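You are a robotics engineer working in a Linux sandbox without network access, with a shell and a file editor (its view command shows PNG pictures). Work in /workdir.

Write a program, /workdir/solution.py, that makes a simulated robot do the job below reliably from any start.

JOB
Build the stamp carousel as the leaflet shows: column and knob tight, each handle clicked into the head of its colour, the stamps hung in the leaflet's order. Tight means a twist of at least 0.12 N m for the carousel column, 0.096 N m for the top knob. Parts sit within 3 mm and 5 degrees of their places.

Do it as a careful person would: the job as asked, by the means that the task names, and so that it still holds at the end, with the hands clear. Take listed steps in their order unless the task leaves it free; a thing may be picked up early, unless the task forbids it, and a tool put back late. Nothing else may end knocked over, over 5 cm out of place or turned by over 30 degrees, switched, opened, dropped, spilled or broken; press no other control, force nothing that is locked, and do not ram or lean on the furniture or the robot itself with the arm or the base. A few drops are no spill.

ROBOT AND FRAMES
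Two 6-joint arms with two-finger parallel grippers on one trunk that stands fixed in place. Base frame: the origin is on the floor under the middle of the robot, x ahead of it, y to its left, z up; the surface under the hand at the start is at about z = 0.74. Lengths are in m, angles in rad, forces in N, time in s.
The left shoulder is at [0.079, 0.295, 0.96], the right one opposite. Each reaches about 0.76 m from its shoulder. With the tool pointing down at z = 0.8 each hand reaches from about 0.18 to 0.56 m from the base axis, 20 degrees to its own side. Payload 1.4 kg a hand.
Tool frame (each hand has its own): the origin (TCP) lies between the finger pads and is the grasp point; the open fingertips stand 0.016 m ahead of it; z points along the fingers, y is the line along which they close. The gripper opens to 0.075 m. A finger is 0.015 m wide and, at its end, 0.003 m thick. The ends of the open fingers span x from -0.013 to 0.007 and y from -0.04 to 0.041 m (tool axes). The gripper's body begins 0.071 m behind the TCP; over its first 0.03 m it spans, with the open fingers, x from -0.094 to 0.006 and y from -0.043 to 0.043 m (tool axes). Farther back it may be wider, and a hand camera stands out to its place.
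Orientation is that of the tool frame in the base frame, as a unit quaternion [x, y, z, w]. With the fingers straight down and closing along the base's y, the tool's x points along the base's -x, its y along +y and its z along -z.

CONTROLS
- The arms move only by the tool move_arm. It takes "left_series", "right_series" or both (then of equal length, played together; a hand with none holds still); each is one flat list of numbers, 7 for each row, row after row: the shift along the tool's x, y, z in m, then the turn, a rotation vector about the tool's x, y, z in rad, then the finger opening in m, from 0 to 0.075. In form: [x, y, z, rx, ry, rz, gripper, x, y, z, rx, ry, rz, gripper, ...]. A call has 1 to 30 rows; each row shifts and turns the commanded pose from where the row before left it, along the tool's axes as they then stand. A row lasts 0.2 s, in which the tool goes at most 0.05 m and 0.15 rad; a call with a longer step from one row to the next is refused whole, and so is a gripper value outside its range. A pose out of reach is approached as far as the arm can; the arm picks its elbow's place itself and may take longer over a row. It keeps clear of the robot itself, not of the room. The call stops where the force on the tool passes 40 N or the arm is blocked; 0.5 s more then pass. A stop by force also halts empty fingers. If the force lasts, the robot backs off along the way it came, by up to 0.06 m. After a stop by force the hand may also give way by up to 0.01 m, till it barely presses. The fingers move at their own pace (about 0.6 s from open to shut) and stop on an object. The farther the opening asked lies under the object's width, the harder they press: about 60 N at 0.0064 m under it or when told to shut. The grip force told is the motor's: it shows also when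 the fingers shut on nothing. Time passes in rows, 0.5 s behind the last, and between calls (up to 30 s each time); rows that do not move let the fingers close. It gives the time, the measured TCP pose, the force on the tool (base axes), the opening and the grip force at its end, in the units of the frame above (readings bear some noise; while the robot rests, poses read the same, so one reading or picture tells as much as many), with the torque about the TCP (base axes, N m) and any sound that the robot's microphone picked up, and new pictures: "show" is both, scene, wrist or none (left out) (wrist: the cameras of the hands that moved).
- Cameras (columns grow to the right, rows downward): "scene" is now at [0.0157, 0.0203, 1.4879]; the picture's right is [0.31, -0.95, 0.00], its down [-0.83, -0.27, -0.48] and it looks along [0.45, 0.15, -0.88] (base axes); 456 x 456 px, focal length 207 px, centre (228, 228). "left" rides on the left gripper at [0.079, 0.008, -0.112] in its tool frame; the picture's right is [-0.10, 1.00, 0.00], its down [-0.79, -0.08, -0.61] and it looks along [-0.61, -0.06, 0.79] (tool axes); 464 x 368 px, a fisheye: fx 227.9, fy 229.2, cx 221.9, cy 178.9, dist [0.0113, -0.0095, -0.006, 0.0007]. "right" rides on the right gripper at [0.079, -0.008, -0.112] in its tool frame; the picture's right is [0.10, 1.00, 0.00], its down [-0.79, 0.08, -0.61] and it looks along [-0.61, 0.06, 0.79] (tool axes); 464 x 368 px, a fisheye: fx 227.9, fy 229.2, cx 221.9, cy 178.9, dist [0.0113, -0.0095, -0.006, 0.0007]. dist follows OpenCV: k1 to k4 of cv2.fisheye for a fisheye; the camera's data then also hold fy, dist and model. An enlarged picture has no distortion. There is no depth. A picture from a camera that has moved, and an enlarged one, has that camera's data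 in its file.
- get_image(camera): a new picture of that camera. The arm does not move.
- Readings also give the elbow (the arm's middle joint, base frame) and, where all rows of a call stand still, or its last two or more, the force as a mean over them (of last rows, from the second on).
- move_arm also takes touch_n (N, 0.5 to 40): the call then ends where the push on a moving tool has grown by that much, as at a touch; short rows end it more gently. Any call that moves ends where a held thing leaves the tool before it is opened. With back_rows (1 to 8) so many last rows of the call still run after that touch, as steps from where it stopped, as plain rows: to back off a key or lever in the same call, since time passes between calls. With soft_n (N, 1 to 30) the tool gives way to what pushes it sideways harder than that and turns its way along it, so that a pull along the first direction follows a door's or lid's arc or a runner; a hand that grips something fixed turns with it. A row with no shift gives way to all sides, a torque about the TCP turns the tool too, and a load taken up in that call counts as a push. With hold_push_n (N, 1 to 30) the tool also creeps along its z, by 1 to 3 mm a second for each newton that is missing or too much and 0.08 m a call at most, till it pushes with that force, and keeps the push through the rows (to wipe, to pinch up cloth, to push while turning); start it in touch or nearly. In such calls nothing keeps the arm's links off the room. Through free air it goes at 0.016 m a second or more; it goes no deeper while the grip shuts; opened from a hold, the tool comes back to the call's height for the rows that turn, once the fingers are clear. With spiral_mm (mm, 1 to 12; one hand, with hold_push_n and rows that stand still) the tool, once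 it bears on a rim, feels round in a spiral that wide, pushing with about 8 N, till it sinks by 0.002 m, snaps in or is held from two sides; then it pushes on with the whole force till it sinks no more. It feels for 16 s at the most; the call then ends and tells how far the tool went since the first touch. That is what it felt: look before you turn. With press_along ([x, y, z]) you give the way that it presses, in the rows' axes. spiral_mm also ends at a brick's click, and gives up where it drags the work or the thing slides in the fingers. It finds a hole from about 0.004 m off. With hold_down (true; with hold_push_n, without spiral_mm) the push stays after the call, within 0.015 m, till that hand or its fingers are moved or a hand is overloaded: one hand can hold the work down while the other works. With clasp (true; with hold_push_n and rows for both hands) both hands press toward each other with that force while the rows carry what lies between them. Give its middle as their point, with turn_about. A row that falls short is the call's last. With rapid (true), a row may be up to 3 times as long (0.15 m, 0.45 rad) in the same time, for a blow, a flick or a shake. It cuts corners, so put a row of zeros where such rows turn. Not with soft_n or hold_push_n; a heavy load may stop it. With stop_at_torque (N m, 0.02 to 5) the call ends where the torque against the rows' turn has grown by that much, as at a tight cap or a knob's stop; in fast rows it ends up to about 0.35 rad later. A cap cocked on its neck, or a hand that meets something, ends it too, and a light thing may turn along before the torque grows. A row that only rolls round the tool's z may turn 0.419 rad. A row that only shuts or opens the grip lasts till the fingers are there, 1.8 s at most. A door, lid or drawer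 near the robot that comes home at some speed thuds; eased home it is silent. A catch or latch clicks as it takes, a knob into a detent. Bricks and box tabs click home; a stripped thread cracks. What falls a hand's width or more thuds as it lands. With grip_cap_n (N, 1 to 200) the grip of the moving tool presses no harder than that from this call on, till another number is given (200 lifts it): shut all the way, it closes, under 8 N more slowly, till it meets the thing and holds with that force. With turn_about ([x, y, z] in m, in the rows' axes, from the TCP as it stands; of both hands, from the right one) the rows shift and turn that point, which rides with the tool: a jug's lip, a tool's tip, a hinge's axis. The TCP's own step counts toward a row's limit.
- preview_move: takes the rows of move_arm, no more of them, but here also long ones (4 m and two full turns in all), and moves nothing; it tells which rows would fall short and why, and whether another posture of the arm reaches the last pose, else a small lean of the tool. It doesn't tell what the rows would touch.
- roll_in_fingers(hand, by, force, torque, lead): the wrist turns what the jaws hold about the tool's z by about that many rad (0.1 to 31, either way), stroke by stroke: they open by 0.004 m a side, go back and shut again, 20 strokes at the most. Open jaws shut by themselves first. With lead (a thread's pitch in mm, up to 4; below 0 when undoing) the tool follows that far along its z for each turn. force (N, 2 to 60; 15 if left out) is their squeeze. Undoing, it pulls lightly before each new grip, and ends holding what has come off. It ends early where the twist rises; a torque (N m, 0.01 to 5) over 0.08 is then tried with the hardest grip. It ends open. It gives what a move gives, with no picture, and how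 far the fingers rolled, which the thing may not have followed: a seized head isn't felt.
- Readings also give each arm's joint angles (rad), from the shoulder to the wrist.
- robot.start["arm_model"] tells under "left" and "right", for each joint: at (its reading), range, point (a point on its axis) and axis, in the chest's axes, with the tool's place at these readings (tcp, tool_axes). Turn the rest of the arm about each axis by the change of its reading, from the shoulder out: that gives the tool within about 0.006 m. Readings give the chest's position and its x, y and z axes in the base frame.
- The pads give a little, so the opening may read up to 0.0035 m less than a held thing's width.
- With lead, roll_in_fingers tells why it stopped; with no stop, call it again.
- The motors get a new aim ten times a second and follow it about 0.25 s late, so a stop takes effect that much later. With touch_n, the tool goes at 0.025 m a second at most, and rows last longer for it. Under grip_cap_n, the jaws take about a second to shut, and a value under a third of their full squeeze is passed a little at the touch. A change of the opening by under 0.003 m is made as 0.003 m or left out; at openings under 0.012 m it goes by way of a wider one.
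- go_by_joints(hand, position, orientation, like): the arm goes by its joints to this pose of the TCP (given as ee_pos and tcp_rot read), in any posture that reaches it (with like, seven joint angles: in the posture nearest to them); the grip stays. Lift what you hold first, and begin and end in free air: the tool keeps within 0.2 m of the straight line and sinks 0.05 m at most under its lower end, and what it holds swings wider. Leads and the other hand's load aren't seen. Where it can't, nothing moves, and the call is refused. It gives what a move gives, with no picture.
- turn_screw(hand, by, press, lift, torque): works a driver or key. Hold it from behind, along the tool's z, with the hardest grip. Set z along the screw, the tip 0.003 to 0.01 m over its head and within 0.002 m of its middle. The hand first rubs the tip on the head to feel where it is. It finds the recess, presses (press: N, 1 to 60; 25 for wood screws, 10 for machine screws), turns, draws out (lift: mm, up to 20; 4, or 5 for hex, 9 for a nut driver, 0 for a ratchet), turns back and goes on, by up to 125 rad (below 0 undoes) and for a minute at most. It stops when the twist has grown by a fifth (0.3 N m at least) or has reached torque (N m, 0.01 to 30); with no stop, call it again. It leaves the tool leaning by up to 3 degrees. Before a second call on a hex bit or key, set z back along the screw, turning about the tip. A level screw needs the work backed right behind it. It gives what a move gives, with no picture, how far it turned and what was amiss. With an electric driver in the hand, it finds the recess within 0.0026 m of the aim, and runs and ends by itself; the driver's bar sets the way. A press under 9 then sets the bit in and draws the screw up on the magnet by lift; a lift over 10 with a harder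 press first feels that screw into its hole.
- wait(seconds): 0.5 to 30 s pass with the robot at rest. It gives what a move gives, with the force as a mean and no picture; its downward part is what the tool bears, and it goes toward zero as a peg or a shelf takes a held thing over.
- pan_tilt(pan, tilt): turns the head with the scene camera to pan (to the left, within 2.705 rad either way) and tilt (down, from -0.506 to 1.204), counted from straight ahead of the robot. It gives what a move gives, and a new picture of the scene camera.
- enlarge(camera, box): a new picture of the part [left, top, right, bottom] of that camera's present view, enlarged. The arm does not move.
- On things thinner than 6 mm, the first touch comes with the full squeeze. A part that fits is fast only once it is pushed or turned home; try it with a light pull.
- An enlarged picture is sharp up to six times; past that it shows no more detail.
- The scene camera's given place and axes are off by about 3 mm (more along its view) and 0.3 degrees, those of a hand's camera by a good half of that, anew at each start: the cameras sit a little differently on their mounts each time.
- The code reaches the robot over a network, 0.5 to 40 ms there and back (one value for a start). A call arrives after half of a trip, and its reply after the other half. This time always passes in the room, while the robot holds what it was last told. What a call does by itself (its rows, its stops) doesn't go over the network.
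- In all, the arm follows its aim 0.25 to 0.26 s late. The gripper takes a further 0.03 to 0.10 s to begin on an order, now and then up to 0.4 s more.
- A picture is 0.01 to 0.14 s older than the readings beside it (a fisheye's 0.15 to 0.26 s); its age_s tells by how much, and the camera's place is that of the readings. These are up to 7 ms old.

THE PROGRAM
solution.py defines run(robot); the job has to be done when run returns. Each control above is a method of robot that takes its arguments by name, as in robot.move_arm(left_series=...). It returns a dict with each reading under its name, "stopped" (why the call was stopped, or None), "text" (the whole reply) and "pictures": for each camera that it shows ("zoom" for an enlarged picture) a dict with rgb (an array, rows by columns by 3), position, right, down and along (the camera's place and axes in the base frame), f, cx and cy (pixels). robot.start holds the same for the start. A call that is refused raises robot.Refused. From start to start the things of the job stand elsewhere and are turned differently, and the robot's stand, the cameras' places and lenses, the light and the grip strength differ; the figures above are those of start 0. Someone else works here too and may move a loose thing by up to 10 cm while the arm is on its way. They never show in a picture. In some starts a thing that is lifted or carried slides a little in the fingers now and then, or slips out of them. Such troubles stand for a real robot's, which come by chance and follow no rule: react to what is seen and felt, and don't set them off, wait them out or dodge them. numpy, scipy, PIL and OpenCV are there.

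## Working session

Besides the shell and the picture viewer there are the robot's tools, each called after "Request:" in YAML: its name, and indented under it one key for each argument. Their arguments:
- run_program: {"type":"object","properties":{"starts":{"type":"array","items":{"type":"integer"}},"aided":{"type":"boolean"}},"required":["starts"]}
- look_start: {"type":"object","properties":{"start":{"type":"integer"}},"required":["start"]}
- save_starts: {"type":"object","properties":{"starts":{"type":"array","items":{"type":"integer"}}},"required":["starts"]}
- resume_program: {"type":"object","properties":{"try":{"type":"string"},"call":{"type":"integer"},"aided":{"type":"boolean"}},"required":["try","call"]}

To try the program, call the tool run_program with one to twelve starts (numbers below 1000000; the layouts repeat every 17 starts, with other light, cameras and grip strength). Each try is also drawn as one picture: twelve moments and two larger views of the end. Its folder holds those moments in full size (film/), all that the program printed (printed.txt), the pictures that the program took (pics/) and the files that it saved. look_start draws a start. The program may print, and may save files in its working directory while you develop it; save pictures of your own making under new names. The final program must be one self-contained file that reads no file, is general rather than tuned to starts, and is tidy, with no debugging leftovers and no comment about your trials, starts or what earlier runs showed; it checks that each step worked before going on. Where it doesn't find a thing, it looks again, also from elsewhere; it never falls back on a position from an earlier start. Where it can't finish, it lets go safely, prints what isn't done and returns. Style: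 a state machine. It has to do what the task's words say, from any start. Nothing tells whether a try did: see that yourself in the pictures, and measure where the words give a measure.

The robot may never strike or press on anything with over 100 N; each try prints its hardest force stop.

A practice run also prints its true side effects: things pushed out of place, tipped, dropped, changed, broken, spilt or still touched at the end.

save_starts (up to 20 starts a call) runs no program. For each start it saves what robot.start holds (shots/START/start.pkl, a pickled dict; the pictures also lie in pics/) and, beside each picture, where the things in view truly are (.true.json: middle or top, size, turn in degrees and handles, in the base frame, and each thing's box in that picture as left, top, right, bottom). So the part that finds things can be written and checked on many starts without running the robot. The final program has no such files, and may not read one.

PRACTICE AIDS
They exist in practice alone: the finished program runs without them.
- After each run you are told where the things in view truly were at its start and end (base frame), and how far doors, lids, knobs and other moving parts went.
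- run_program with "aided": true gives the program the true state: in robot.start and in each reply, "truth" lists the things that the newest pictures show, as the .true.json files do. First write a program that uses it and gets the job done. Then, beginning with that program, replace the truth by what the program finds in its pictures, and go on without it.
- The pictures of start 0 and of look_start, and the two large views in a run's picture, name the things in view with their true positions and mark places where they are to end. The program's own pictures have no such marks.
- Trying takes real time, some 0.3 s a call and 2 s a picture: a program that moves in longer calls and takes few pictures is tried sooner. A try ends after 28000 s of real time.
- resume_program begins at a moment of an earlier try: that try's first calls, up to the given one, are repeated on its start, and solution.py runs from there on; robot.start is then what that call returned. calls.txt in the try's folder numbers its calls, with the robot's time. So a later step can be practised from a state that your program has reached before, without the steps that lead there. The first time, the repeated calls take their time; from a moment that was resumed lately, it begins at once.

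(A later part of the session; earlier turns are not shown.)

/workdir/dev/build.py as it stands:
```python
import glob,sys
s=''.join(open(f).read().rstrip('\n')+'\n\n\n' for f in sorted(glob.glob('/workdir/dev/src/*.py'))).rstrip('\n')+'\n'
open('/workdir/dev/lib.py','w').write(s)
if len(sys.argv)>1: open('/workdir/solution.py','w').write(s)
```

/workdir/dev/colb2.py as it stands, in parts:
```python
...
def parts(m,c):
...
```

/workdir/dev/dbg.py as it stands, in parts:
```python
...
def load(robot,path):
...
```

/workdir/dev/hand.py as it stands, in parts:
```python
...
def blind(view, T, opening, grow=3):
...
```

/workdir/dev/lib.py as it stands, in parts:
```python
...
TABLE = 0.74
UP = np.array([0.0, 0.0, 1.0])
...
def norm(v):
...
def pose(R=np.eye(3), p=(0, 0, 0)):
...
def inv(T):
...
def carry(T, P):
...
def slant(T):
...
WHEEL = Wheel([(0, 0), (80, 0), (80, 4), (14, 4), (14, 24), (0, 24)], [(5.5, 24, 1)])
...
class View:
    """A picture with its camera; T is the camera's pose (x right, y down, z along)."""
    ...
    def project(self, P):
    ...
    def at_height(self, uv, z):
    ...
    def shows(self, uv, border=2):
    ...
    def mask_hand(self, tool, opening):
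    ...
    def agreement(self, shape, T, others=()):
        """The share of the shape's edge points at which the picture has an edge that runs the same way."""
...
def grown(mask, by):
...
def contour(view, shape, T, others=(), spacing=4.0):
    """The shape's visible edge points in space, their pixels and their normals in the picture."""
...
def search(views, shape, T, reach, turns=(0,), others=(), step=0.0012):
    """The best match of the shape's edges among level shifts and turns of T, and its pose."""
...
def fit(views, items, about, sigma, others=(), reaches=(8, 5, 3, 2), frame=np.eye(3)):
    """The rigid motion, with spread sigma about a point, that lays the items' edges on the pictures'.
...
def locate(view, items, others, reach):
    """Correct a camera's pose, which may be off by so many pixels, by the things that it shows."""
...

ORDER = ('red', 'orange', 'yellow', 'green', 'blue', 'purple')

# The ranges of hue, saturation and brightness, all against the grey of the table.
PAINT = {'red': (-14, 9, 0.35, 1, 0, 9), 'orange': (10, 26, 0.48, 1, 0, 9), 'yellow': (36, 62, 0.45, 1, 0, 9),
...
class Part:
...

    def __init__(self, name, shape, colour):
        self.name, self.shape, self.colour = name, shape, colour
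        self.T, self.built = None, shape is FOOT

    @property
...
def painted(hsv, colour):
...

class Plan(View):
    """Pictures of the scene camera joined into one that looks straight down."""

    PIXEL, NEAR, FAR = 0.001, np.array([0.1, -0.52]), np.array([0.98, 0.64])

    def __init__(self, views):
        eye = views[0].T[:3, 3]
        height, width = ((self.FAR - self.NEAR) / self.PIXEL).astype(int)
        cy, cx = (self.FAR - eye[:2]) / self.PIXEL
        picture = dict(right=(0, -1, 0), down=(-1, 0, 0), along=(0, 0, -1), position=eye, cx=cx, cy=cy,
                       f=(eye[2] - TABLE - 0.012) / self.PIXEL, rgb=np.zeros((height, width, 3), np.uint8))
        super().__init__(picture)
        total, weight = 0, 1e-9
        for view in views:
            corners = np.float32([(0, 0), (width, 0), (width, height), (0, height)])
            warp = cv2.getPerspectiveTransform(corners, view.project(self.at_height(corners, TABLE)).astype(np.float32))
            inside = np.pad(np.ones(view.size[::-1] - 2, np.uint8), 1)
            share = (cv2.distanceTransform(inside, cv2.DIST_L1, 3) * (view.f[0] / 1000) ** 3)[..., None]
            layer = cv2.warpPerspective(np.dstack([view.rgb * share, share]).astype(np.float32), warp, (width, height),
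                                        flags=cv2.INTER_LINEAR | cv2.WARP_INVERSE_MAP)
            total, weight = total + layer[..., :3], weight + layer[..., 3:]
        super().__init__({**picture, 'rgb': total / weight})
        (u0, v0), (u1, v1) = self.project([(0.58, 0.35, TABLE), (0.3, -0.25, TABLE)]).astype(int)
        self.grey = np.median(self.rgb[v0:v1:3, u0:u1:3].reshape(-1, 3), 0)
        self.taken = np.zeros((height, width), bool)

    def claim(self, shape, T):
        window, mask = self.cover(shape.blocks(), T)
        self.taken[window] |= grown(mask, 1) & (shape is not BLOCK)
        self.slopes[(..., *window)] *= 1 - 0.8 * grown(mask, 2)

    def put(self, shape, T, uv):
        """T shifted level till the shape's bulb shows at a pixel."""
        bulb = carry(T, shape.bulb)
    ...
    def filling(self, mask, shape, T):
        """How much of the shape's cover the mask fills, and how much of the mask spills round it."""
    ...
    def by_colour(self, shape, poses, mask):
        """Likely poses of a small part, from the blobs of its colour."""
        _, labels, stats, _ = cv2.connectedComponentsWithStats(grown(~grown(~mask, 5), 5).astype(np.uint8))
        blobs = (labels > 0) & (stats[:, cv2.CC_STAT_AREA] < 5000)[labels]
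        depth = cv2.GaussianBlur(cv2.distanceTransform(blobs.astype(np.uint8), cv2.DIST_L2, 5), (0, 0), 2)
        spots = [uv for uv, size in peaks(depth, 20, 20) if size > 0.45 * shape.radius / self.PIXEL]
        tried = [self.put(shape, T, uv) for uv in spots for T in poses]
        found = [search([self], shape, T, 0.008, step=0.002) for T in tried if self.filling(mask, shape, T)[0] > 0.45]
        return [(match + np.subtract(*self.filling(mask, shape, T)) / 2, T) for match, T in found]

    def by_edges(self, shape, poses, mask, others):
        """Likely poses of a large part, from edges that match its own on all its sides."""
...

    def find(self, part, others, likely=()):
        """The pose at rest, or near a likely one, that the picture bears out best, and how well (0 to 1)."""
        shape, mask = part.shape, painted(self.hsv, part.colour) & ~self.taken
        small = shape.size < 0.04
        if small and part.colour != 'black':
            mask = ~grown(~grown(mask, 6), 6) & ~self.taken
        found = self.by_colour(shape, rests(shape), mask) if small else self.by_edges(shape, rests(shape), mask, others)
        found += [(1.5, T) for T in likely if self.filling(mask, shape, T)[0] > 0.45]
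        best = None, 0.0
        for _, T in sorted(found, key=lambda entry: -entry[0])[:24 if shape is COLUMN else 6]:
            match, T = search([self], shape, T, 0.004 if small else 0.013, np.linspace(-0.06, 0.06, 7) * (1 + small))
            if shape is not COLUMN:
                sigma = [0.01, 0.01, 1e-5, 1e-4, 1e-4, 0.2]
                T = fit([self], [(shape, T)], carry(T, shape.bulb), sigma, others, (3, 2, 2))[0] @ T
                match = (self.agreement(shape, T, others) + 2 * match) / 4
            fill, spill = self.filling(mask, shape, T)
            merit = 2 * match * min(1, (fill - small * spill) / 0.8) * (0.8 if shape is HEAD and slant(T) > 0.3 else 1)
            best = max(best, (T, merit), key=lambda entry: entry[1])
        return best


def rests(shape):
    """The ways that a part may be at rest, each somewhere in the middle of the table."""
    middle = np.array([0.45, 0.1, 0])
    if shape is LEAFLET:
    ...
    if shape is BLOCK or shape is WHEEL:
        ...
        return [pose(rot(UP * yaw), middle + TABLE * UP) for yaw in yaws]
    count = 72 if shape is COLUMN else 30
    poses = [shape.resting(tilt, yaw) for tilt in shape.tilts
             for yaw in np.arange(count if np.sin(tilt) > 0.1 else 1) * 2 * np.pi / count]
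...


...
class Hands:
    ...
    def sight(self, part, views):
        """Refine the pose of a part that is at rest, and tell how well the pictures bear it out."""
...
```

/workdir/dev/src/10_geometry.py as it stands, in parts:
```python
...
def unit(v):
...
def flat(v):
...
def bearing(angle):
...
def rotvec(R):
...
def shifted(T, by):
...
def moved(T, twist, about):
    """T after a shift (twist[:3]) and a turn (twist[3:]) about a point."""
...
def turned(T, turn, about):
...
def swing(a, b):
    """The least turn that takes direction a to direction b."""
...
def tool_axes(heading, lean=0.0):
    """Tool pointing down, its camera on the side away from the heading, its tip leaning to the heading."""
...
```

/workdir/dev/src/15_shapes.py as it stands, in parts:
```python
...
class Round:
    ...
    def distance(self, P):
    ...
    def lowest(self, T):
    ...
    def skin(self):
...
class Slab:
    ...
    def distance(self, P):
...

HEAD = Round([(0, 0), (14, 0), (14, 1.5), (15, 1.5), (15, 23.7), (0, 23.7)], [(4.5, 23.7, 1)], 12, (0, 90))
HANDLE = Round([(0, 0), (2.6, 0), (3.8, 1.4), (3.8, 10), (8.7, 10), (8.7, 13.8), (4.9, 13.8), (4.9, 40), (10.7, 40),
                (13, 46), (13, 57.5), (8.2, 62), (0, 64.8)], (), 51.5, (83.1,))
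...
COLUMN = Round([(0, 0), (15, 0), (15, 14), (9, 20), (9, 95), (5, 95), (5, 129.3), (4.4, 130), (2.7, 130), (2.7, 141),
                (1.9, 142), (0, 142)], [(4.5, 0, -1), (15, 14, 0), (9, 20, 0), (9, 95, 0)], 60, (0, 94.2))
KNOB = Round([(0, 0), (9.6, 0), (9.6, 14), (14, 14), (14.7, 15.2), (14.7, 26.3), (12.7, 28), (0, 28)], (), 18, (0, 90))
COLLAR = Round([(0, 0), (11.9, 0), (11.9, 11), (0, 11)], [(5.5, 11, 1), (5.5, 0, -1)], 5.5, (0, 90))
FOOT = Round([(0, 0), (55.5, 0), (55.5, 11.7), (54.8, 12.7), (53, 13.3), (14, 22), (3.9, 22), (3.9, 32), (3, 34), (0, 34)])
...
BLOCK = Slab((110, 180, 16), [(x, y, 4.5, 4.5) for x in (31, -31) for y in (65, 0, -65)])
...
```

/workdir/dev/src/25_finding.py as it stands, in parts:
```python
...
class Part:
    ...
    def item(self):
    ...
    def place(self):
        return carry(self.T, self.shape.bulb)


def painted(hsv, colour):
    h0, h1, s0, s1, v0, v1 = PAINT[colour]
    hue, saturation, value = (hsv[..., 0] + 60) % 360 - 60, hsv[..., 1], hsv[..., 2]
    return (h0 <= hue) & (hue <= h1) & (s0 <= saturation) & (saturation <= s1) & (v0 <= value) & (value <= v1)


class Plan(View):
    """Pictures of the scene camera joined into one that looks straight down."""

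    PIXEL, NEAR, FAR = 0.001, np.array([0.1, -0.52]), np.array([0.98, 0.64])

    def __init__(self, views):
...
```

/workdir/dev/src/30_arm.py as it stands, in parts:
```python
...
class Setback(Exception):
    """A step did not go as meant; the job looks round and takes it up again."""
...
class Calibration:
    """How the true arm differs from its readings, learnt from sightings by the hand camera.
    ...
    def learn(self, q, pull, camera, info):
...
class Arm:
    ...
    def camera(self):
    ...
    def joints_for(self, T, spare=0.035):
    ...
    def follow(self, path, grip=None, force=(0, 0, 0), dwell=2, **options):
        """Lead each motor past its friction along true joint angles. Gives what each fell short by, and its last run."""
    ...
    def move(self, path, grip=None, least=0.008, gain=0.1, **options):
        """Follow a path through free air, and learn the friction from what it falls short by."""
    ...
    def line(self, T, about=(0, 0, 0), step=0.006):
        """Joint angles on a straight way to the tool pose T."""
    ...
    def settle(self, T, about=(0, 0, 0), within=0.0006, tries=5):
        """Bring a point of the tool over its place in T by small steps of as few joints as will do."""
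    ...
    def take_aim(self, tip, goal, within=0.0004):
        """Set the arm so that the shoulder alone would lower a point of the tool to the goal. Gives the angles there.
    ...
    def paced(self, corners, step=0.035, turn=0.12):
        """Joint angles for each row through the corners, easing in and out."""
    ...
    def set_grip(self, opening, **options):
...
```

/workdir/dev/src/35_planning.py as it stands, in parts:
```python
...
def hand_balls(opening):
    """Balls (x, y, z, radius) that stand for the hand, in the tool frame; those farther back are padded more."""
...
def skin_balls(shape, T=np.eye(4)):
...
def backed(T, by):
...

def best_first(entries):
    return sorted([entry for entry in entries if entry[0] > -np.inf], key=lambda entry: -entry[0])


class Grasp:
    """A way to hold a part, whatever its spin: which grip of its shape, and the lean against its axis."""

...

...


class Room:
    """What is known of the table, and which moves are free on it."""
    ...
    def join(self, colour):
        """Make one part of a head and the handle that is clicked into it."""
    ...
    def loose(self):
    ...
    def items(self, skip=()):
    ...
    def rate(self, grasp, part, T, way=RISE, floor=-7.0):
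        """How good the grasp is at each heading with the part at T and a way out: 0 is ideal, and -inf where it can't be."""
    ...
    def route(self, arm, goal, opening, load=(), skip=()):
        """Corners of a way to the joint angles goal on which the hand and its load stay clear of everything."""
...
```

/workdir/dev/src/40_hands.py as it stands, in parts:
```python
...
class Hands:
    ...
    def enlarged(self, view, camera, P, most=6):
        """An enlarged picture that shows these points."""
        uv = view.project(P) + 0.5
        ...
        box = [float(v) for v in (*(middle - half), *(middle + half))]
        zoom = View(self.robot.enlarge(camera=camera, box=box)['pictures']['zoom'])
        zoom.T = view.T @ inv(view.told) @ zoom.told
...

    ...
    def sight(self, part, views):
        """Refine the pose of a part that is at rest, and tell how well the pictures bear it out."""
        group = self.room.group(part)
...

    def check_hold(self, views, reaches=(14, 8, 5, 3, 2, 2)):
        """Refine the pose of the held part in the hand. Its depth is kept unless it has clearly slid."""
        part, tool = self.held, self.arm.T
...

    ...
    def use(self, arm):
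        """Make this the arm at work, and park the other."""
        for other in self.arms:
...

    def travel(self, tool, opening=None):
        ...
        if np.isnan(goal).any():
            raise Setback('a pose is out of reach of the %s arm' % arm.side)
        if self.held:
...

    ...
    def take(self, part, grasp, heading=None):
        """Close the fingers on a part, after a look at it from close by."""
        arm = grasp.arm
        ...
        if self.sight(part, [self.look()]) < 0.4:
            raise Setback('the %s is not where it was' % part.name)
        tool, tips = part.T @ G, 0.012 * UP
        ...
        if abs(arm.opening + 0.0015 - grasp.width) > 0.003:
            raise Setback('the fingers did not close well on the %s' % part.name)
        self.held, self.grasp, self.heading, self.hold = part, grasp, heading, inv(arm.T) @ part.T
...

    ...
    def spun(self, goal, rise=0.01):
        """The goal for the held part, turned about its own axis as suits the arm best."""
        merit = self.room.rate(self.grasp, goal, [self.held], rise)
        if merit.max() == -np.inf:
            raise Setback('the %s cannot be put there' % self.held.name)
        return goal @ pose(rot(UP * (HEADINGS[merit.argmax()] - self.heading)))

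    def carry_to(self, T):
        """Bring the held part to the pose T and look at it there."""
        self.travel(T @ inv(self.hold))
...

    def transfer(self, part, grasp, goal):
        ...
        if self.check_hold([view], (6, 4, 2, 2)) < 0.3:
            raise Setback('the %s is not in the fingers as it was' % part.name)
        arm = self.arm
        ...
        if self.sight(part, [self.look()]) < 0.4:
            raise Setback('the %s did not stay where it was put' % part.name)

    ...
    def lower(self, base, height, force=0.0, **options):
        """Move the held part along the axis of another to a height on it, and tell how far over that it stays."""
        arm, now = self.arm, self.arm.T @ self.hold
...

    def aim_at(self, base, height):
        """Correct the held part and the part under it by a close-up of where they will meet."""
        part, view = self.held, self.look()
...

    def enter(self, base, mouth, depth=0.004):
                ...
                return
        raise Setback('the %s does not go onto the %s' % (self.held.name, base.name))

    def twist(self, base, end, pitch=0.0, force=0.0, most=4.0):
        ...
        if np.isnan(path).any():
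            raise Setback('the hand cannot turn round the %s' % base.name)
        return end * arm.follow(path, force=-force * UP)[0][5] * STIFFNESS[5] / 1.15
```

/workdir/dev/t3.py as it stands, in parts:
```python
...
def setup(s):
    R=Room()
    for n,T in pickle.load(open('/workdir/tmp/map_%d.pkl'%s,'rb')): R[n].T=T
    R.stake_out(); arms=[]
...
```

```bash
cd /workdir/dev; python3 - <<'EOF'
p='src/15_shapes.py';s=open(p).read()
s=s.replace("[(4.5, 23.7, 1)], 12, (0, 90))","[(4.5, 23.7, 1)], 12, (0, 180, 90))").replace("(), 18, (0, 90))","(), 18, (0, 180, 90))")
open(p,'w').write(s)
p='src/25_finding.py';s=open(p).read()
s=s.replace('''    def __init__(self, name, shape, colour):
        self.name, self.shape, self.colour = name, shape, colour
        self.T, self.built = None, shape is FOOT
''','''    def __init__(self, name, shape, colour, T=None):
        self.name, self.shape, self.colour = name, shape, colour
        self.T, self.built = T, shape is FOOT
''')
a=s.index('class Plan(');b=s.index('    def claim(')
s=s[:a]+'''class Plan(View):
    """Pictures from one place joined into one that looks straight down."""

    PIXEL, NEAR, FAR = 0.001, np.array([0.1, -0.52]), np.array([0.98, 0.64])

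    def __init__(self, views):
        eye = views[0].T[:3, 3]
        height, width = ((self.FAR - self.NEAR) / self.PIXEL).round().astype(int)
        cy, cx = (self.FAR - eye[:2]) / self.PIXEL
        picture = dict(right=(0, -1, 0), down=(-1, 0, 0), along=(0, 0, -1), position=eye, cx=cx, cy=cy,
                       f=(eye[2] - TABLE - 0.012) / self.PIXEL, rgb=np.zeros((8, 8, 3)))
        super().__init__(picture)
        P = self.at_height(np.stack(np.meshgrid(np.arange(0, width, 4), np.arange(0, height, 4)), -1) + 1.5, TABLE)
        total = np.zeros((height, width, 4), np.float32)
        for view in views:
            uv = cv2.resize(view.project(P).clip(-999, 999).astype(np.float32), (width, height))
            inside = np.pad(~view.blind[1:-1, 1:-1], 1).astype(np.uint8)
            share = (cv2.distanceTransform(inside, cv2.DIST_L1, 3) * (view.f[0] / views[0].f[0]) ** 3)[..., None]
            total += cv2.remap(np.dstack([view.rgb * share, share]).astype(np.float32), uv, None, cv2.INTER_LINEAR)
        super().__init__({**picture, 'rgb': total[..., :3] / (total[..., 3:] + 1e-6)})
        self.blind = grown(total[..., 3] < 0.5, 3)
        (u0, v0), (u1, v1) = self.project([(0.58, 0.35, TABLE), (0.3, -0.25, TABLE)]).astype(int)
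        self.grey = np.median(self.rgb[v0:v1, u0:u1][~self.blind[v0:v1, u0:u1]][::7], 0)
        self.taken = self.blind.copy()

'''+s[b:]
a=s.index('    def find(');b=s.index('def rests(')
s=s[:a]+'''    def paint_of(self, part):
        mask = painted(self.hsv, part.colour) & ~self.taken
        if part.shape.size < SMALL and part.colour != 'black':
            mask = ~grown(~grown(mask, 6), 6) & ~self.taken
        return mask

    def judge(self, shape, T, others, mask):
        """How well (0 to 1) the picture bears out a pose near T, and that pose."""
        small = shape.size < SMALL
        match, T = search([self], shape, T, 0.004 if small else 0.013, np.linspace(-0.06, 0.06, 7) * (1 + small), others)
        if shape is not COLUMN:
            sigma = [0.01, 0.01, 1e-5, 1e-4, 1e-4, 0.2]
            T = fit([self], [(shape, T)], carry(T, shape.bulb), sigma, others, (3, 2, 2))[0] @ T
            match = (self.agreement(shape, T, others) + 2 * match) / 4
        fill, spill = self.filling(mask, shape, T)
        return 2 * match * min(1, (fill - small * spill) / 0.8), T

    def find(self, part, others, likely=()):
        """Of the poses at rest and the likely ones, the one that the picture bears out best, after its merit."""
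        shape, mask = part.shape, self.paint_of(part)
        if shape.size < SMALL:
            found = self.by_colour(shape, rests(shape), mask)
        else:
            found = self.by_edges(shape, rests(shape), mask, others)
        found += [(1.5, T) for T in likely if self.filling(mask, shape, T)[0] > 0.45]
        found = [self.judge(shape, T, others, mask) for _, T in best_first(found)[:24 if shape is COLUMN else 6]]
        return best_first([(0.0, None)] + [(merit * usual(shape, T), T) for merit, T in found])[0]

    def hidden(self, part, others):
        """The share of the part's edges that is out of sight."""
        return 1 - len(contour(self, *part.item, others)[0]) / max(len(contour(self, *part.item)[0]), 1)


def best_first(entries):
    return sorted([entry for entry in entries if entry[0] > -np.inf], key=lambda entry: -entry[0])


def usual(shape, T):
    """Less than 1 for a way of resting that the part has only after a mishap or after being set up."""
    return 0.8 if shape in (HEAD, KNOB, COLLAR) and slant(T) > 0.3 or shape is COLUMN and slant(T) < 0.3 else 1.0


'''+s[b:]
s=s.replace("ORDER = ('red', 'orange', 'yellow', 'green', 'blue', 'purple')\n","ORDER = ('red', 'orange', 'yellow', 'green', 'blue', 'purple')\nSMALL = 0.045\n")
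s=s.replace('''        return [(match + np.subtract(*self.filling(mask, shape, T)) / 2, T) for match, T in found]''','''        return [((match + np.subtract(*self.filling(mask, shape, T)) / 2) * usual(shape, T), T) for match, T in found]''')
s=s.replace("    count = 72 if shape is COLUMN else 30\n","    count = {COLUMN: 72, KNOB: 12, COLLAR: 8}.get(shape, 30)\n")
open(p,'w').write(s)
p='src/35_planning.py';s=open(p).read()
a=s.index('def best_first(');b=s.index('class Grasp')
open(p,'w').write(s[:a]+s[b:])
EOF
python3 build.py; cat > t4.py <<'EOF'
from lib import *; from ds import load
import sys,time,pickle
for s in map(int,sys.argv[1:]):
    L=load(s);t=time.time();plan=Plan([View(p) for p in L if p['tag'] in('wide','map','leaflet')]);R=Room();t1=time.time()-t
    old=dict(pickle.load(open('/workdir/tmp/map_%d.pkl'%s,'rb')));M=[];bad=[]
    for part in R.parts.values():
        holes=[R['block'].T@pose(p=(x,y,.006)) for x,y,_,_ in BLOCK.marks] if part.shape is HANDLE else []
        m,part.T=plan.find(part,R.items([part]),holes);M.append(m);plan.claim(*part.item)
        d=norm(part.place-carry(old[part.name],part.shape.bulb))+.03*norm(part.T[:3,2]-old[part.name][:3,2])
        if d>.002: bad.append((part.name,round(d*1e3,1)))
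    t2=time.time()-t
    F=[plan.find(p,R.items())[0] for p in R.loose()]
    print(s,'%.1f %.1fs'%(t1,t2),' '.join('%2d'%(100*m) for m in M),'| false',' '.join('%2d'%(100*m) for m in F),bad,flush=True)
EOF
(python3 t4.py 0 1 2 3 4 5 6 7 8 > ../tmp/a.txt 2>&1 &) ; python3 t4.py 9 10 11 12 13 14 15 16 > ../tmp/b.txt 2>&1; sleep 25; cat ../tmp/a.txt ../tmp/b.txt
```

```text
0 0.4 15.9s 94 98 102 86 81 90 101 90 88 94 76 74 74 74 71 76 100 60 44 | false 15  0  0  0  0  0  0  0  0  0  0  0  0  9 37 28 [('purple handle', np.float64(95.5))]
1 0.3 15.0s 93 93 104 83 88 95 78 84 94 92 74 70 91 67 61 67 101 95 43 | false 17  0  0  0  0  0  0  0  0  0  0  0  0  0 37 25 []
2 0.3 16.1s 79 102 109 87 91 95 94 92 96 85 88 86 78 68 81 75 100 95 53 | false 20  0  0  0  0  0  0  0  0  0  0  0  0  0 35 27 []
3 0.3 16.7s 81 81 98 78 95 101 91 95 90 89 74 79 74 73 79 63 102 93 35 | false 16  0  0  0  0  0  0  0  0  0  0  0  0  0 35 30 []
4 0.3 16.4s 90 95 104 84 92 100 101 89 85 93 68 76 72 67 87 70 91 94 48 | false 10  0  0  0  0  0  0  0  0  0  0  0  0  0 33 25 []
5 0.3 15.7s 91 95 109 87 89 101 90 92 92 90 66 88 75 71 74 69 101 96 35 | false 15  0  0  0  0  0  0  0  0  0  0  0  0 12 29 29 []
6 0.3 15.7s 76 96 102 87 91 86 102 97 96 91 81 77 60 69 73 76 102 95 32 | false 16  0  0  0  0  0  0  0  0  0  0  0  0 11 50 24 []
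7 0.3 15.5s 82 106 108 85 89 95 103 87 98 95 91 77 77 64 72 77 102 93 64 | false 15  0  0  0  0  0  0  0  0  0  0  0  0  0 41 26 []
8 0.4 15.8s 91 101 107 86 93 98 87 95 96 86 77 77 73 72 67 67 100 94 54 | false  9  0  0  0  0  0  0  0  0  0  0  0  0  5 31 27 []
9 0.3 16.3s 90 90 98 78 89 93 99 90 92 93 76 71 74 66 74 67 96 91 47 | false 19  0  0  0  0  0  0  0  0  0  0  0  0 11 38 30 []
10 0.3 15.4s 83 105 109 91 87 78 91 94 102 95 76 76 77 61 85 69 96 92 58 | false 14  0  0  0  0  0  0  0  0  0  0  0  0  8 43 26 []
11 0.3 15.4s 81 95 103 83 89 71 98 90 84 90 69 81 93 65 80 60 98 83 47 | false 11  0  0  0  0  0  0  0  0  0  0  0  0  8 28 26 []
12 0.3 16.7s 93 100 106 86 93 82 91 93 88 95 65 81 87 84 84 69 96 94 62 | false 10  0  0  0  0  0  0  0  0  0  0  0  0  8 32 26 []
13 0.4 15.8s 76 106 106 87 100 87 95 83 90 86 93 73 78 66 84 65 97 95 58 | false 17  0  0  0  0  0  0  0  0  0  0  0  0 10 30 28 []
14 0.3 15.5s 76 89 98 78 95 99 100 89 91 89 74 76 76 77 67 61 100 100 47 | false 17  0  0  0  0  0  0  0  0  0  0  0  0  3 35 25 []
15 0.3 15.4s 91 102 104 82 90 99 100 77 76 81 72 76 80 59 81 81 104 97 45 | false 17  0  0  0  0  0  0  0  0  0  0  0  0  4 39 26 []
16 0.3 14.8s 94 95 104 84 97 96 95 87 81 87 71 75 78 64 65 69 99 90 36 | false 13  0  0  0  0  0  0  0  0  0  0  0  0  5 34 24 []
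```

```bash
cd /workdir/dev; cat > t5.py <<'EOF'
from lib import *; from ds import load
import sys,time,pickle
np.set_printoptions(precision=3,suppress=True)
s=0
L=load(s);plan=Plan([View(p) for p in L if p['tag'] in('wide','map','leaflet')]);R=Room()
old=dict(pickle.load(open('/workdir/tmp/map_%d.pkl'%s,'rb')))
for part in R.parts.values():
    t=time.time()
    holes=[R['block'].T@pose(p=(x,y,.006)) for x,y,_,_ in BLOCK.marks] if part.shape is HANDLE else []
    m,part.T=plan.find(part,R.items([part]),holes);plan.claim(*part.item);print(part.name,'%.1fs'%(time.time()-t),end='; ')
print(R['purple handle'].T,old['purple handle'])
EOF
python3 t5.py
```

```text
leaflet 2.2s; block 1.2s; foot 0.1s; wheel 1.3s; red head 0.3s; orange head 0.3s; yellow head 0.4s; green head 0.4s; blue head 0.3s; purple head 0.3s; red handle 0.4s; orange handle 0.5s; yellow handle 0.5s; green handle 0.5s; blue handle 0.4s; purple handle 0.4s; collar 0.3s; knob 0.9s; column 4.1s; [[-0.119 -0.156  0.981  0.513]
 [ 0.019 -0.988 -0.155 -0.055]
 [ 0.993  0.     0.12   0.747]
 [ 0.     0.     0.     1.   ]] [[ 1.    -0.001  0.     0.529]
 [ 0.001  1.    -0.    -0.058]
 [-0.     0.     1.     0.746]
 [ 0.     0.     0.     1.   ]]
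```

```bash
cd /workdir/dev; python3 - <<'EOF'
p='src/25_finding.py';s=open(p).read()
a=s.index('    def find(');b=s.index('    def hidden(')
s=s[:a]+'''    def stacked(self, shape, T, others):
        """T, raised along the line of sight where it would lie inside one of the large parts."""
        large = [item for item in others if item[0] in (BLOCK, WHEEL, FOOT) and item[1][2, 3] < TABLE + 0.01]
        for up in np.arange(0, 0.03, 0.002) if large and shape in (HEAD, HANDLE, STAMP, KNOB, COLLAR) else ():
            sight = self.T[:3, 3] - carry(T, shape.bulb)
            raised = shifted(T, sight * up / sight[2])
            if min(other.distance(carry(inv(To) @ raised, shape.skin)).min() for other, To in large) > (-0.001 if up else -0.005):
                return raised
        return T

    def find(self, part, others, likely=()):
        """Of the poses at rest and the likely ones, the one that the picture bears out best, after its merit."""
        shape, mask = part.shape, self.paint_of(part)
        if shape.size < SMALL:
            found = self.by_colour(shape, rests(shape), mask)
        else:
            found = self.by_edges(shape, rests(shape), mask, others)
        poses = [self.stacked(shape, T, others) for _, T in best_first(found)[:24 if shape is COLUMN else 6]]
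        found = [self.judge(shape, T, others, mask) for T in poses]
        found = [(merit * usual(shape, T), T) for merit, T in found]
        found += [self.judge(shape, T, others, mask) for T in likely if self.filling(mask, shape, T)[0] > 0.45]
        return best_first([(0.0, None)] + [(merit * part.trust(T), T) for merit, T in found])[0]

'''+s[b:]
s=s.replace('''    """Less than 1 for a way of resting that the part has only after a mishap or after being set up."""
    return 0.8 if shape in (HEAD, KNOB, COLLAR) and slant(T) > 0.3 or shape is COLUMN and slant(T) < 0.3 else 1.0''',
'''    """Less than 1 for a way of resting that the part seldom has."""
    odd = shape in (HEAD, KNOB, COLLAR) and slant(T) > 0.3 or shape is COLUMN and slant(T) < 0.3
    return 0.8 if odd or isinstance(shape, Round) and shape.lowest(T) > TABLE + 0.001 else 1.0''')
s=s.replace('''        self.T, self.built = T, shape is FOOT
''','''        self.T, self.built, self.misses = T, shape is FOOT, []
''')
s=s.replace('''        return carry(self.T, self.shape.bulb)
''','''        return carry(self.T, self.shape.bulb)

    def near(self, T, within):
        return self.T is not None and norm(carry(T, self.shape.skin[::9]).mean(0) - carry(self.T, self.shape.skin[::9]).mean(0)) < within

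    def trust(self, T):
        """Less than 1 for a pose at which the hand's camera has looked for the part in vain."""
        return 0.7 ** sum(apart(self.shape, T, missed) < 0.005 for missed in self.misses)


def apart(shape, A, B):
    """How far the ends of a round part's axis lie apart in two poses."""
    return norm(carry(A, [0 * UP, shape.length * UP]) - carry(B, [0 * UP, shape.length * UP])).max()
''')
a=s.index('    def near(');b=s.index('    def trust(')
s=s[:a]+s[b:]
open(p,'w').write(s)
EOF
python3 build.py; python3 t5.py | tail -8
```

```text
leaflet 2.1s; block 1.2s; foot 0.1s; wheel 1.3s; red head 0.3s; orange head 0.3s; yellow head 0.3s; green head 0.4s; blue head 0.4s; purple head 0.3s; red handle 0.5s; orange handle 0.5s; yellow handle 0.5s; green handle 0.5s; blue handle 0.5s; purple handle 0.5s; collar 0.2s; knob 0.7s; column 4.1s; [[ 1.    -0.001  0.     0.529]
 [ 0.001  1.    -0.    -0.058]
 [-0.     0.     1.     0.746]
 [ 0.     0.     0.     1.   ]] [[ 1.    -0.001  0.     0.529]
 [ 0.001  1.    -0.    -0.058]
 [-0.     0.     1.     0.746]
 [ 0.     0.     0.     1.   ]]
```

```bash
cd /workdir/dev; cat > src/40_eyes.py <<'EOF'
# ---------------------------------------------------------------- keeping track of the table

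LEVEL = [0.004, 0.004, 1e-4, 1e-3, 1e-3, 0.08]
SQUARE = np.array([(1, 1, 0), (1, -1, 0), (-1, 1, 0), (-1, -1, 0)])

# The least merit at which a part counts as found in a plan view.
SURE = {COLUMN: 0.3, KNOB: 0.55}


class Eyes:
    """Brings the room up to date from pictures. One arm is at work at a time, and holds one part at the most."""

    def __init__(self, robot):
        self.robot, self.room = robot, Room()
        self.arms = [Arm(robot, side) for side in ('left', 'right')]
        self.arm = self.held = self.grasp = self.hold = None

    def others(self, skip=()):
        if self.held:
            self.held.T = self.arm.T @ self.hold
        return self.room.items(skip)

    def enlarged(self, view, P):
        """An enlarged picture that shows these points."""
        by_hand, uv = view.dist is not None, view.project(P) + 0.5
        half = np.clip(np.ptp(uv, axis=0).max(), view.size[0] / 5.5, view.size.min()) / 2
        middle = np.clip((uv.min(0) + uv.max(0)) / 2, half, view.size - half)
        box = [float(v) for v in (*(middle - half), *(middle + half))]
        zoom = View(self.robot.enlarge(camera=self.arm.side if by_hand else 'scene', box=box)['pictures']['zoom'])
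        zoom.T = view.T @ inv(view.told) @ zoom.told
        if by_hand:
            zoom.mask_hand(self.arm.T, self.arm.opening)
        return zoom

    def plan_view(self, view):
        tiles = [(x, y, 0.75) + 0.15 * SQUARE for x in (0.33, 0.62) for y in (-0.28, -0.02, 0.24, 0.5)]
        if self.room['leaflet'].T is None:
            tiles.append((0.7, 0.15, 0.85) + 0.3 * SQUARE)
        return Plan([view] + [self.enlarged(view, tile) for tile in tiles if view.shows(view.project(tile.mean(0)))])

    def follow_carousel(self, plan):
        """Refine the pose of what is built, and strike off stamps that no longer hang on it."""
        foot = self.room['foot']
        if self.sight(foot, [plan]) < 0.5 and self.sight(foot, [plan], 0.11) < 0.5:
            return
        stamps = [part for part in self.room.group(foot) if part.shape is STAMP]
        turns = [turned(np.eye(4), UP * k * np.pi / 3, foot.place) for k in range(6)]
        M = max(turns, key=lambda M: sum(plan.shows_bulb(stamp, M @ stamp.T) for stamp in stamps))
        for part in self.room.group(foot):
            part.T = M @ part.T
        for stamp in stamps:
            if not plan.shows_bulb(stamp, stamp.T):
                stamp.T, stamp.built = None, False

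    def confirm(self, plan):
        """The parts that the plan view doesn't show where they were thought to be."""
        room, unseen = self.room, []
        begun = len(room.group(room['foot'])) > 1
        if begun:
            self.follow_carousel(plan)
        for part in room.parts.values():
            if part.T is None:
                unseen.append(part)
            elif not (part.shape is LEAFLET or part.built and begun):
                merit, T = plan.judge(*part.item, room.items([part]), plan.paint_of(part))
                if merit * part.trust(T) < SURE.get(part.shape, 0.5):
                    unseen.append(part)
                elif apart(part.shape, T, part.T) > 0.0015:
                    part.T = T
        return unseen

    def seek(self, plan, parts):
        """Find these parts in a plan view; one that isn't found keeps its pose only if that is out of sight."""
        room, parts = self.room, list(parts)
        for item in room.items(parts):
            plan.claim(*item)
        while parts:
            others, part = room.items(parts), parts.pop(0)
            holes = [room['block'].T @ pose(p=(x, y, 0.006)) for x, y, _, _ in BLOCK.marks
                     if part.shape is HANDLE and room['block'].T is not None]
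            merit, T = plan.find(part, others, holes)
            if merit > SURE.get(part.shape, 0.45):
                part.T = T
                plan.claim(*part.item)
            elif part.T is not None and (plan.hidden(part, others) < 0.15 or part.trust(part.T) < 1):
                part.T = None

    def look(self, reach=0):
        """Take a picture with the hand, and correct the arm by the things that it shows."""
        arm, others = self.arm, self.others()
        picture = arm.reply['pictures'].get(arm.side) or self.robot.get_image(camera=arm.side)['pictures'][arm.side]
        view = View(picture, arm.camera)
        view.mask_hand(arm.T, arm.opening)
        anchors = self.room.items([self.room['leaflet'], self.room['column'], self.held])
        support, info, T = locate(view, anchors, others, reach)
        if support < 0.65 and not reach:
            wide = locate(view, anchors, others, 12)
            support, info, T = wide if wide[0] > support + 0.15 else (support, info, T)
        if support > 0.5:
            arm.cal.learn(arm.q, arm.aim - arm.q, T, info)
            arm.cal.base = T @ inv(arm.camera) @ arm.cal.base
        view.T = arm.camera
        return view

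    def sight(self, part, views, reach=0.015):
        """Refine the pose of a part that is at rest, and tell how well the pictures bear it out."""
        group = self.room.group(part)
        plain = [member for member in group if member.shape is not COLUMN and member is not self.held] or group
        others, lead = self.others(plain), max(plain, key=lambda member: member.shape.radius)
        if lead.shape is COLUMN:
            starts = [(0.006, np.linspace(-0.06, 0.06, 13), others, 0.0005)]
        else:
            starts = [None, (reach, np.linspace(-0.5, 0.5, 15), others, max(0.0012, reach / 40))]
        best = 0.3, np.eye(4)
        for start in starts:
            M = search(views, *lead.item, *start)[1] @ inv(lead.T) if start else np.eye(4)
            fine, support, _ = fit(views, [(member.shape, M @ member.T) for member in plain], carry(M, lead.place), LEVEL,
                                   others, (2, 2) if lead.shape is COLUMN else (6, 4, 2, 2))
            if support > best[0] + 0.1:
                best = support, fine @ M
            if support > 0.72:
                break
        for member in group:
            member.T = best[1] @ member.T
        return best[0]

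    def check_hold(self, views):
        """Refine the pose of the held part in the hand. Its depth is kept unless it has clearly slid."""
        part, tool = self.held, self.arm.T
        others, about = self.others([part]), carry(part.T, self.grasp.height * UP)

        def refit(T, depth, tilt):
            M, support, _ = fit(views, [(part.shape, T)], about, [0.003, 0.002, depth, 0.003, tilt, 0.003], others,
                                (10, 8, 5, 3, 2, 2), tool[:3, :3])
            return support, M @ T

        support, T = refit(part.T, 0.002, 0.05)
        if support < 0.6:
            slides = np.array([x * tool[:3, 0] + z * tool[:3, 2] for x in np.linspace(-0.012, 0.012, 25) for z in np.linspace(-0.004, 0.016, 14)])
            tilts = [turned(part.T, tilt * tool[:3, 1], about) for tilt in np.linspace(-0.5, 0.5, 21)]
            matches = np.array([views[0].match(part.shape, tilted, slides, others) for tilted in tilts])
            k, j = np.unravel_index(matches.argmax(), matches.shape)
            wide = refit(shifted(tilts[k], slides[j]), 0.002, 0.05)
            support, T = wide if wide[0] > support + 0.15 else (support, T)
        M = T @ inv(part.T)
        if abs((carry(M, about) - about) @ tool[:3, 2]) < 0.0018 and norm(rotvec(M[:3, :3])) * part.shape.length < 0.0012:
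            support, T = refit(part.T, 0.00005, 0.003)
        if support < 0.35:
            raise Setback('the %s is not in the fingers as it was' % part.name)
        part.T, self.hold = T, inv(tool) @ T
        return support
EOF
cat > src/45_hands.py <<'EOF'
# ---------------------------------------------------------------- taking and putting

PARKED = {'left': np.array([0.55, -0.1, 1.75, 1.35, 0, 0]), 'right': np.array([-0.55, -0.1, 1.75, 1.35, 0, 0])}

# Tool poses to look from: x, y (for the left arm), z, heading, lean and sideways lean.
FIRST_LOOKS = ((0.36, 0.3, 0.9, 0, 0, 0), (0.36, 0.15, 0.87, 1.0, 0, 0.3), (0.4, 0.02, 0.9, -1.1, 0.1, -0.2),
               (0.33, 0.12, 0.88, -0.3, -0.25, 0.45), (0.42, 0.12, 0.89, 0, 0.75, 0), (0.38, 0.2, 0.86, -1.3, 0.4, 0))
SECOND_LOOKS = ((0.46, 0.4, 0.95, -1.4, 0, 0), (0.42, 0.12, 0.96, 0.3, 0, 0), (0.47, 0.2, 0.95, -1.2, 0, 0))

# The force in N with which a part is borne; the foot is only lightened, to slide easily.
WEIGHTS = {COLUMN: 1.8, WHEEL: 1.2, FOOT: 8.0}


class Hands(Eyes):
    """The skills of which the job is made."""

    def __init__(self, robot):
        super().__init__(robot)
        self.heading, self.aloft, self.way_out = None, False, []

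    def use(self, arm):
        """Make this the arm at work, and park the other."""
        for other in self.arms:
            if other is not arm and np.abs(other.a - PARKED[other.side]).max() > 0.15:
                known = self.room.ground is not None
                other.move(other.paced(self.room.route(other, PARKED[other.side], other.grip) if known else [PARKED[other.side]]))
        self.arm = arm

    def travel(self, tool, opening=None):
        arm = self.arm
        arm.cal.use(arm.cal.x)
        goal = arm.joints_for(tool, 0.0)
        if np.isnan(goal).any():
            raise Setback('a pose is out of reach of the %s arm' % arm.side)
        self.way_out = []
        if self.held:
            corners = self.room.route(arm, goal, arm.opening, [skin_balls(self.held.shape, self.hold)], [self.held])
            arm.move(arm.paced(corners, 0.022, 0.1), show='wrist')
        else:
            arm.move(arm.paced(self.room.route(arm, goal, opening or arm.grip)), opening, show='wrist')

    def viewpoints(self, arm, looks):
        """Go to each of these poses that is free, in turn."""
        self.use(arm)
        s = 1 if arm.side == 'left' else -1
        for x, y, z, heading, lean, aside in looks:
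            out = np.arctan2(s * y - SHOULDER[arm.side][1], x - SHOULDER[arm.side][0])
            tool = pose(rot(s * aside * bearing(out)) @ tool_axes(out + s * heading, lean), (x, s * y, z))
            if not np.isnan(arm.joints_for(tool)).any() and self.room.gap(tool[None], hand_balls(0.075))[0] > 0.025:
                self.travel(tool, 0.075)
                yield

    def calibrate(self, arm):
        for _ in self.viewpoints(arm, FIRST_LOOKS):
            self.look((40, 40, 20, 20, 12)[min(len(arm.cal.sightings), 4)])

    def survey(self):
        """Bring the whole room up to date with the head's camera."""
        self.use(None)
        plan = self.plan_view(View(self.robot.pan_tilt(pan=0.15, tilt=0.95)['pictures']['scene']))
        self.seek(plan, self.confirm(plan))

    def scout(self):
        """Look for the missing parts with the hands' cameras."""
        for arm in self.arms:
            for _ in self.viewpoints(arm, SECOND_LOOKS):
                self.seek(self.plan_view(self.look()), self.room.missing())
                if not self.room.missing():
                    return

    def take(self, part, grasp, heading=None):
        """Close the fingers on a part, after a look at it from close by."""
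        arm, planned = grasp.arm, part.T
        self.use(arm)
        if heading is None:
            heading = self.room.rate(grasp, part, planned).argmax()
        G, self.grasp = grasp.tool(HEADINGS[heading]), grasp
        self.travel(backed(planned @ G, grasp.back), grasp.opening)
        if self.sight(part, [self.look()]) < (0.4 if part.shape is COLUMN else 0.55):
            part.misses.append(planned)
            raise Setback('the %s is not where it was' % part.name)
        if apart(part.shape, part.T, planned) > 0.004 and self.room.rate(grasp, part, part.T)[heading] < -4:
            raise Setback('the %s lies otherwise than was thought' % part.name)
        tool, tips = part.T @ G, 0.012 * UP
        self.way_out = [backed(tool, grasp.back)]
        above = backed(tool, grasp.back - 0.025 if grasp.back == 0.045 else grasp.back - 0.005)
        arm.move(arm.line(above))
        arm.settle(above, tips, 0.0008, 3)
        arm.move(arm.line(tool, step=0.004), least=1)
        arm.settle(tool, tips, 0.0008, 2)
        arm.set_grip(0.0, grip_cap_n=200)
        if abs(arm.opening + 0.0015 - grasp.width) > 0.003:
            if arm.opening < 0.002:
                part.misses.append(part.T)
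                part.built = part.shape is FOOT
            raise Setback('the fingers did not close well on the %s' % part.name)
        self.held, self.heading, self.hold = part, heading, inv(arm.T) @ part.T
        at, axis = carry(self.hold, grasp.height * UP), self.hold[:3, 2]
        self.hold = moved(self.hold, np.r_[0, -at[1], 0, swing(axis, unit(axis * [1, 0, 1]))], at)
        part.misses = []

    def pick(self, part, grasp):
        self.take(part, grasp)
        arm = self.arm
        arm.weight = WEIGHTS.get(part.shape, 0.0)
        arm.move(arm.line(shifted(arm.T, RISE), step=0.005), least=1)
        self.aloft, self.way_out = True, []

    def release(self, T=None):
        """Let go of the held part, which is then at T, and draw the hand back."""
        arm, part = self.arm, self.held
        arm.weight = 0.0
        arm.follow([arm.a], dwell=1)
        part.T = arm.T @ self.hold if T is None else T
        self.held, self.aloft, self.way_out = None, False, [backed(arm.T, self.grasp.back)]
        arm.set_grip(self.grasp.opening, grip_cap_n=200)
        arm.move(arm.line(self.way_out[0], partly=True), least=1, show='wrist')
        self.way_out = []

    def spun(self, goal, way=RISE):
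        """The goal for the held part, turned about its own axis as suits the arm best."""
        merit = self.room.rate(self.grasp, self.held, goal, way)
        if merit.max() == -np.inf:
            raise Setback('the %s cannot be put there' % self.held.name)
        return goal @ pose(rot(UP * (HEADINGS[merit.argmax()] - HEADINGS[self.heading])))

    def carry_to(self, T):
        """Bring the held part to the pose T and look at it there."""
        self.travel(T @ inv(self.hold))
        self.way_out = [self.arm.T]
        return self.look()

    def has_slid(self):
        """Whether the part sits in the fingers too far from how it was taken for a fine fit."""
        return apart(self.held.shape, self.hold, inv(self.grasp.tool(HEADINGS[self.heading]))) > 0.012

    def put(self, goal, checked=True):
        """Set the held part down on the table."""
        part, arm, goal = self.held, self.arm, self.spun(goal)
        view = self.carry_to(shifted(goal, RISE))
        try:
            self.check_hold([view])
        except Setback:
            if checked:
                raise
        if self.has_slid():
            goal = shifted(part.T, (TABLE - part.shape.lowest(part.T)) * UP)
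        arm.follow(arm.line(shifted(goal, -0.001 * UP) @ inv(self.hold), step=0.004))
        self.release(shifted(goal, flat(carry(arm.T @ self.hold, part.shape.bulb) - carry(goal, part.shape.bulb))))
        if self.sight(part, [self.look()]) < (0.4 if part.shape is COLUMN else 0.55):
            part.T = None
            raise Setback('the %s did not stay where it was put' % part.name)

    def drag(self, part, grasp, heading, site):
        """Slide a heavy part over the table."""
        self.take(part, grasp, heading)
        arm, start, way = self.arm, self.arm.T, flat(site - part.place)
        arm.weight = WEIGHTS[part.shape]
        arm.follow([arm.a])
        for share in np.linspace(0, 1, int(norm(way) / 0.03) + 2)[1:]:
            arm.move(arm.line(shifted(start, share * way + 0.001 * UP), step=0.004), least=1, force=2 * unit(way))
        self.release(pose(p=flat(carry(arm.T @ self.hold, self.grasp.height * UP)) + TABLE * UP))
        self.sight(part, [self.look()])

    def height_on(self, base):
        return carry(inv(base.T) @ self.arm.T, self.hold[:3, 3])[2]

    def lower(self, base, height, force=0.0):
        """Move the held part along the axis of another to a height on it, and tell how far over that it stays."""
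        arm, now = self.arm, self.arm.T @ self.hold
        goal = turned(now, swing(now[:3, 2], base.T[:3, 2]), now[:3, 3])
        goal[:3, 3] = carry(base.T, height * UP)
        arm.follow(arm.line(goal @ inv(self.hold), self.hold[:3, 3], 0.0025), force=-force * UP)
        return self.height_on(base) - height

    def aim_at(self, base, height):
        """Correct the held part and the part under it by a close-up of where they will meet."""
        part, view, box = self.held, self.look(), 0.022 * SQUARE
        views = [view, self.enlarged(view, np.vstack([part.place + box, carry(base.T, (height - 0.02) * UP) + box]))]
        self.check_hold(views)
        if self.has_slid():
            raise Setback('the %s has slid in the fingers' % part.name)
        if not base.built and self.sight(base, views) < 0.5:
            base.misses.append(base.T)
            raise Setback('the %s is not where it was' % base.name)

    def enter(self, base, clear, mouth, depth=0.004):
        """Bring the held part over another, which it clears and then meets at these heights, and find the way into or onto it."""
        arm = self.arm
        self.travel(self.spun(base.T @ pose(p=mouth * UP), (clear - mouth) * UP) @ pose(p=(clear - mouth) * UP) @ inv(self.hold))
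        self.way_out = [arm.T]
        for attempt in range(8):
            if attempt % 2 == 0:
                if attempt:
                    self.lower(base, mouth + 0.005)
                self.aim_at(base, clear)
            self.lower(base, mouth + 0.005)
            aside = 0.001 * bearing(2.4 * attempt) * (attempt > 2)
            there = arm.take_aim(self.hold[:3, 3], carry(base.T, (mouth - 0.001) * UP) + aside)
            arm.follow(np.linspace(arm.a, there, 4)[1:])
            if self.lower(base, mouth - depth, 1.0) < depth / 2:
                self.aloft = False
                return
        raise Setback('the %s does not go onto the %s' % (self.held.name, base.name))

    def twist(self, base, to, pitch=0.0, force=0.0):
        """Turn the hand about the axis of a part till the wrist is at an angle; gives the torque that it met."""
        arm, now = self.arm, self.arm.T @ self.hold
        by = arm.cal.x[Calibration.OFFSET][5] + to - arm.a[5]
        turns = np.linspace(0, by, int(abs(by) / 0.13) + 2)[1:, None]
        start = turned(now, swing(now[:3, 2], UP), now[:3, 3])
        poses = pose(rot(turns * UP) @ start[:3, :3], flat(base.place) + (now[2, 3] + pitch * turns / (2 * np.pi)) * UP)
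        path = arm.joints_for(poses @ inv(self.hold), 0.0)
        if np.isnan(path).any():
            raise Setback('the hand cannot turn round the %s' % base.name)
        return np.sign(by) * arm.follow(path, force=-force * UP)[0][5] * STIFFNESS[5] / 1.15

    def screw(self, base, pitch, turns, squeeze, torque):
        """Turn the held part clockwise, stroke by stroke, till it twice withstands a torque.

        The fingers squeeze only so hard that they slip before anything is strained."""
        arm, proofs = self.arm, 0
        for stroke in range(int(turns * 1.7) + 12):
            height = self.height_on(base)
            arm.weight = 0.0
            arm.set_grip(self.grasp.opening + 0.002)
            self.twist(base, 1.85)
            self.lower(base, height)
            arm.set_grip(0.0, grip_cap_n=min(squeeze * 1.2 ** max(stroke - turns * 1.7 - 1, 0), 200))
            if arm.opening < self.grasp.width - 0.005:
                raise Setback('the %s is no longer between the fingers' % self.held.name)
            self.hold = inv(arm.T) @ shifted(arm.T @ self.hold, (height - self.height_on(base)) * UP)
            for to in (1.5, 0.9, 0.0, -0.9, -1.85) if proofs else (0.9, 0.0, -0.9, -1.85):
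                if self.twist(base, to, pitch, 2.0) > torque:
                    proofs += 1
                    break
            else:
                proofs = 0
            if proofs == 2:
                return
        raise Setback('the %s does not get tight' % self.held.name)

    def press(self, base, seat, forces):
        """Push the held part home, harder and harder; tells whether it clicked."""
        for force in forces:
            if not self.arm.clicked:
                self.lower(base, seat, force)
        return self.arm.clicked

    def hang(self, wheel, slot):
        """Slide the held stamp's neck into a slot of the wheel, and lower its ball onto the wheel."""
        arm, stamp, neck = self.arm, self.held, self.hold[:3, 3] + 0.04 * self.hold[:3, 2]
        spin = inv(hanging(wheel, slot)) @ self.spun(hanging(wheel, slot), way_off(wheel, slot))

        def at(out, up):
            return hanging(wheel, slot, out, up) @ spin

        def off(out):
            return carry(inv(hanging(wheel, slot, out)) @ arm.T, neck)

        self.carry_to(at(0.1, 0.011))
        for attempt in range(4):
            arm.move(arm.line(at(0.089, 0.011) @ inv(self.hold)), show='wrist')
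            view = self.look()
            self.sight(wheel, [view])
            self.check_hold([view, self.enlarged(view, stamp.place - 0.03 * UP + 0.03 * SQUARE)])
            if self.has_slid():
                raise Setback('the %s has slid in the fingers' % stamp.name)
            neck = carry(self.hold, 0.04 * UP)
            arm.move(arm.line(at(0.084, 0.011) @ inv(self.hold), step=0.003), least=1)
            arm.settle(at(0.084, 0.011) @ inv(self.hold), neck, 0.001, 2)
            arm.follow(arm.line(at(HANG, 0.008) @ inv(self.hold), step=0.002))
            if off(HANG)[0] < 0.006:
                break
        else:
            raise Setback('the %s does not go into its slot' % stamp.name)
        self.way_out.insert(0, arm.T)
        arm.settle(at(HANG, 0.005) @ inv(self.hold), neck, 0.0007, 3)
        arm.follow(arm.line(at(HANG, -0.001) @ inv(self.hold), step=0.002))
        self.release(shifted(at(HANG, 0), flat(carry(arm.T, neck) - at(HANG, 0)[:3, 3])))
        view = self.look()
        self.sight(wheel, [view])
        if self.sight(stamp, [view, self.enlarged(view, stamp.place + 0.03 * SQUARE)]) < 0.5:
            stamp.T = None
            raise Setback('the %s does not hang in its slot' % stamp.name)

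    def get_clear(self, allowed):
        """After a setback: back out of whatever the hand was doing, and set down what it still holds."""
        arm, part = self.arm, self.held
        if part and (arm.opening < 0.002 or not self.aloft):
            self.release()
            part.T = part.T if arm.opening > 0.002 else None
        elif not part and self.way_out:
            arm.set_grip(self.grasp.opening)
        while self.way_out:
            arm.follow(arm.line(self.way_out.pop(0), partly=True))
        if self.held:
            places = [(merit - 2 * (k > 0), T) for k, tilt in enumerate(part.shape.tilts)
                      for merit, T in self.room.places(part, tilt, lambda: self.room.rate(self.grasp, part, part.T.copy()).max(), allowed)]
            if not places:
                raise Setback('no place to set the %s down' % part.name)
            self.put(best_first(places)[0][1], checked=False)
EOF
rm src/40_hands.py
```

```text
(no output)
```

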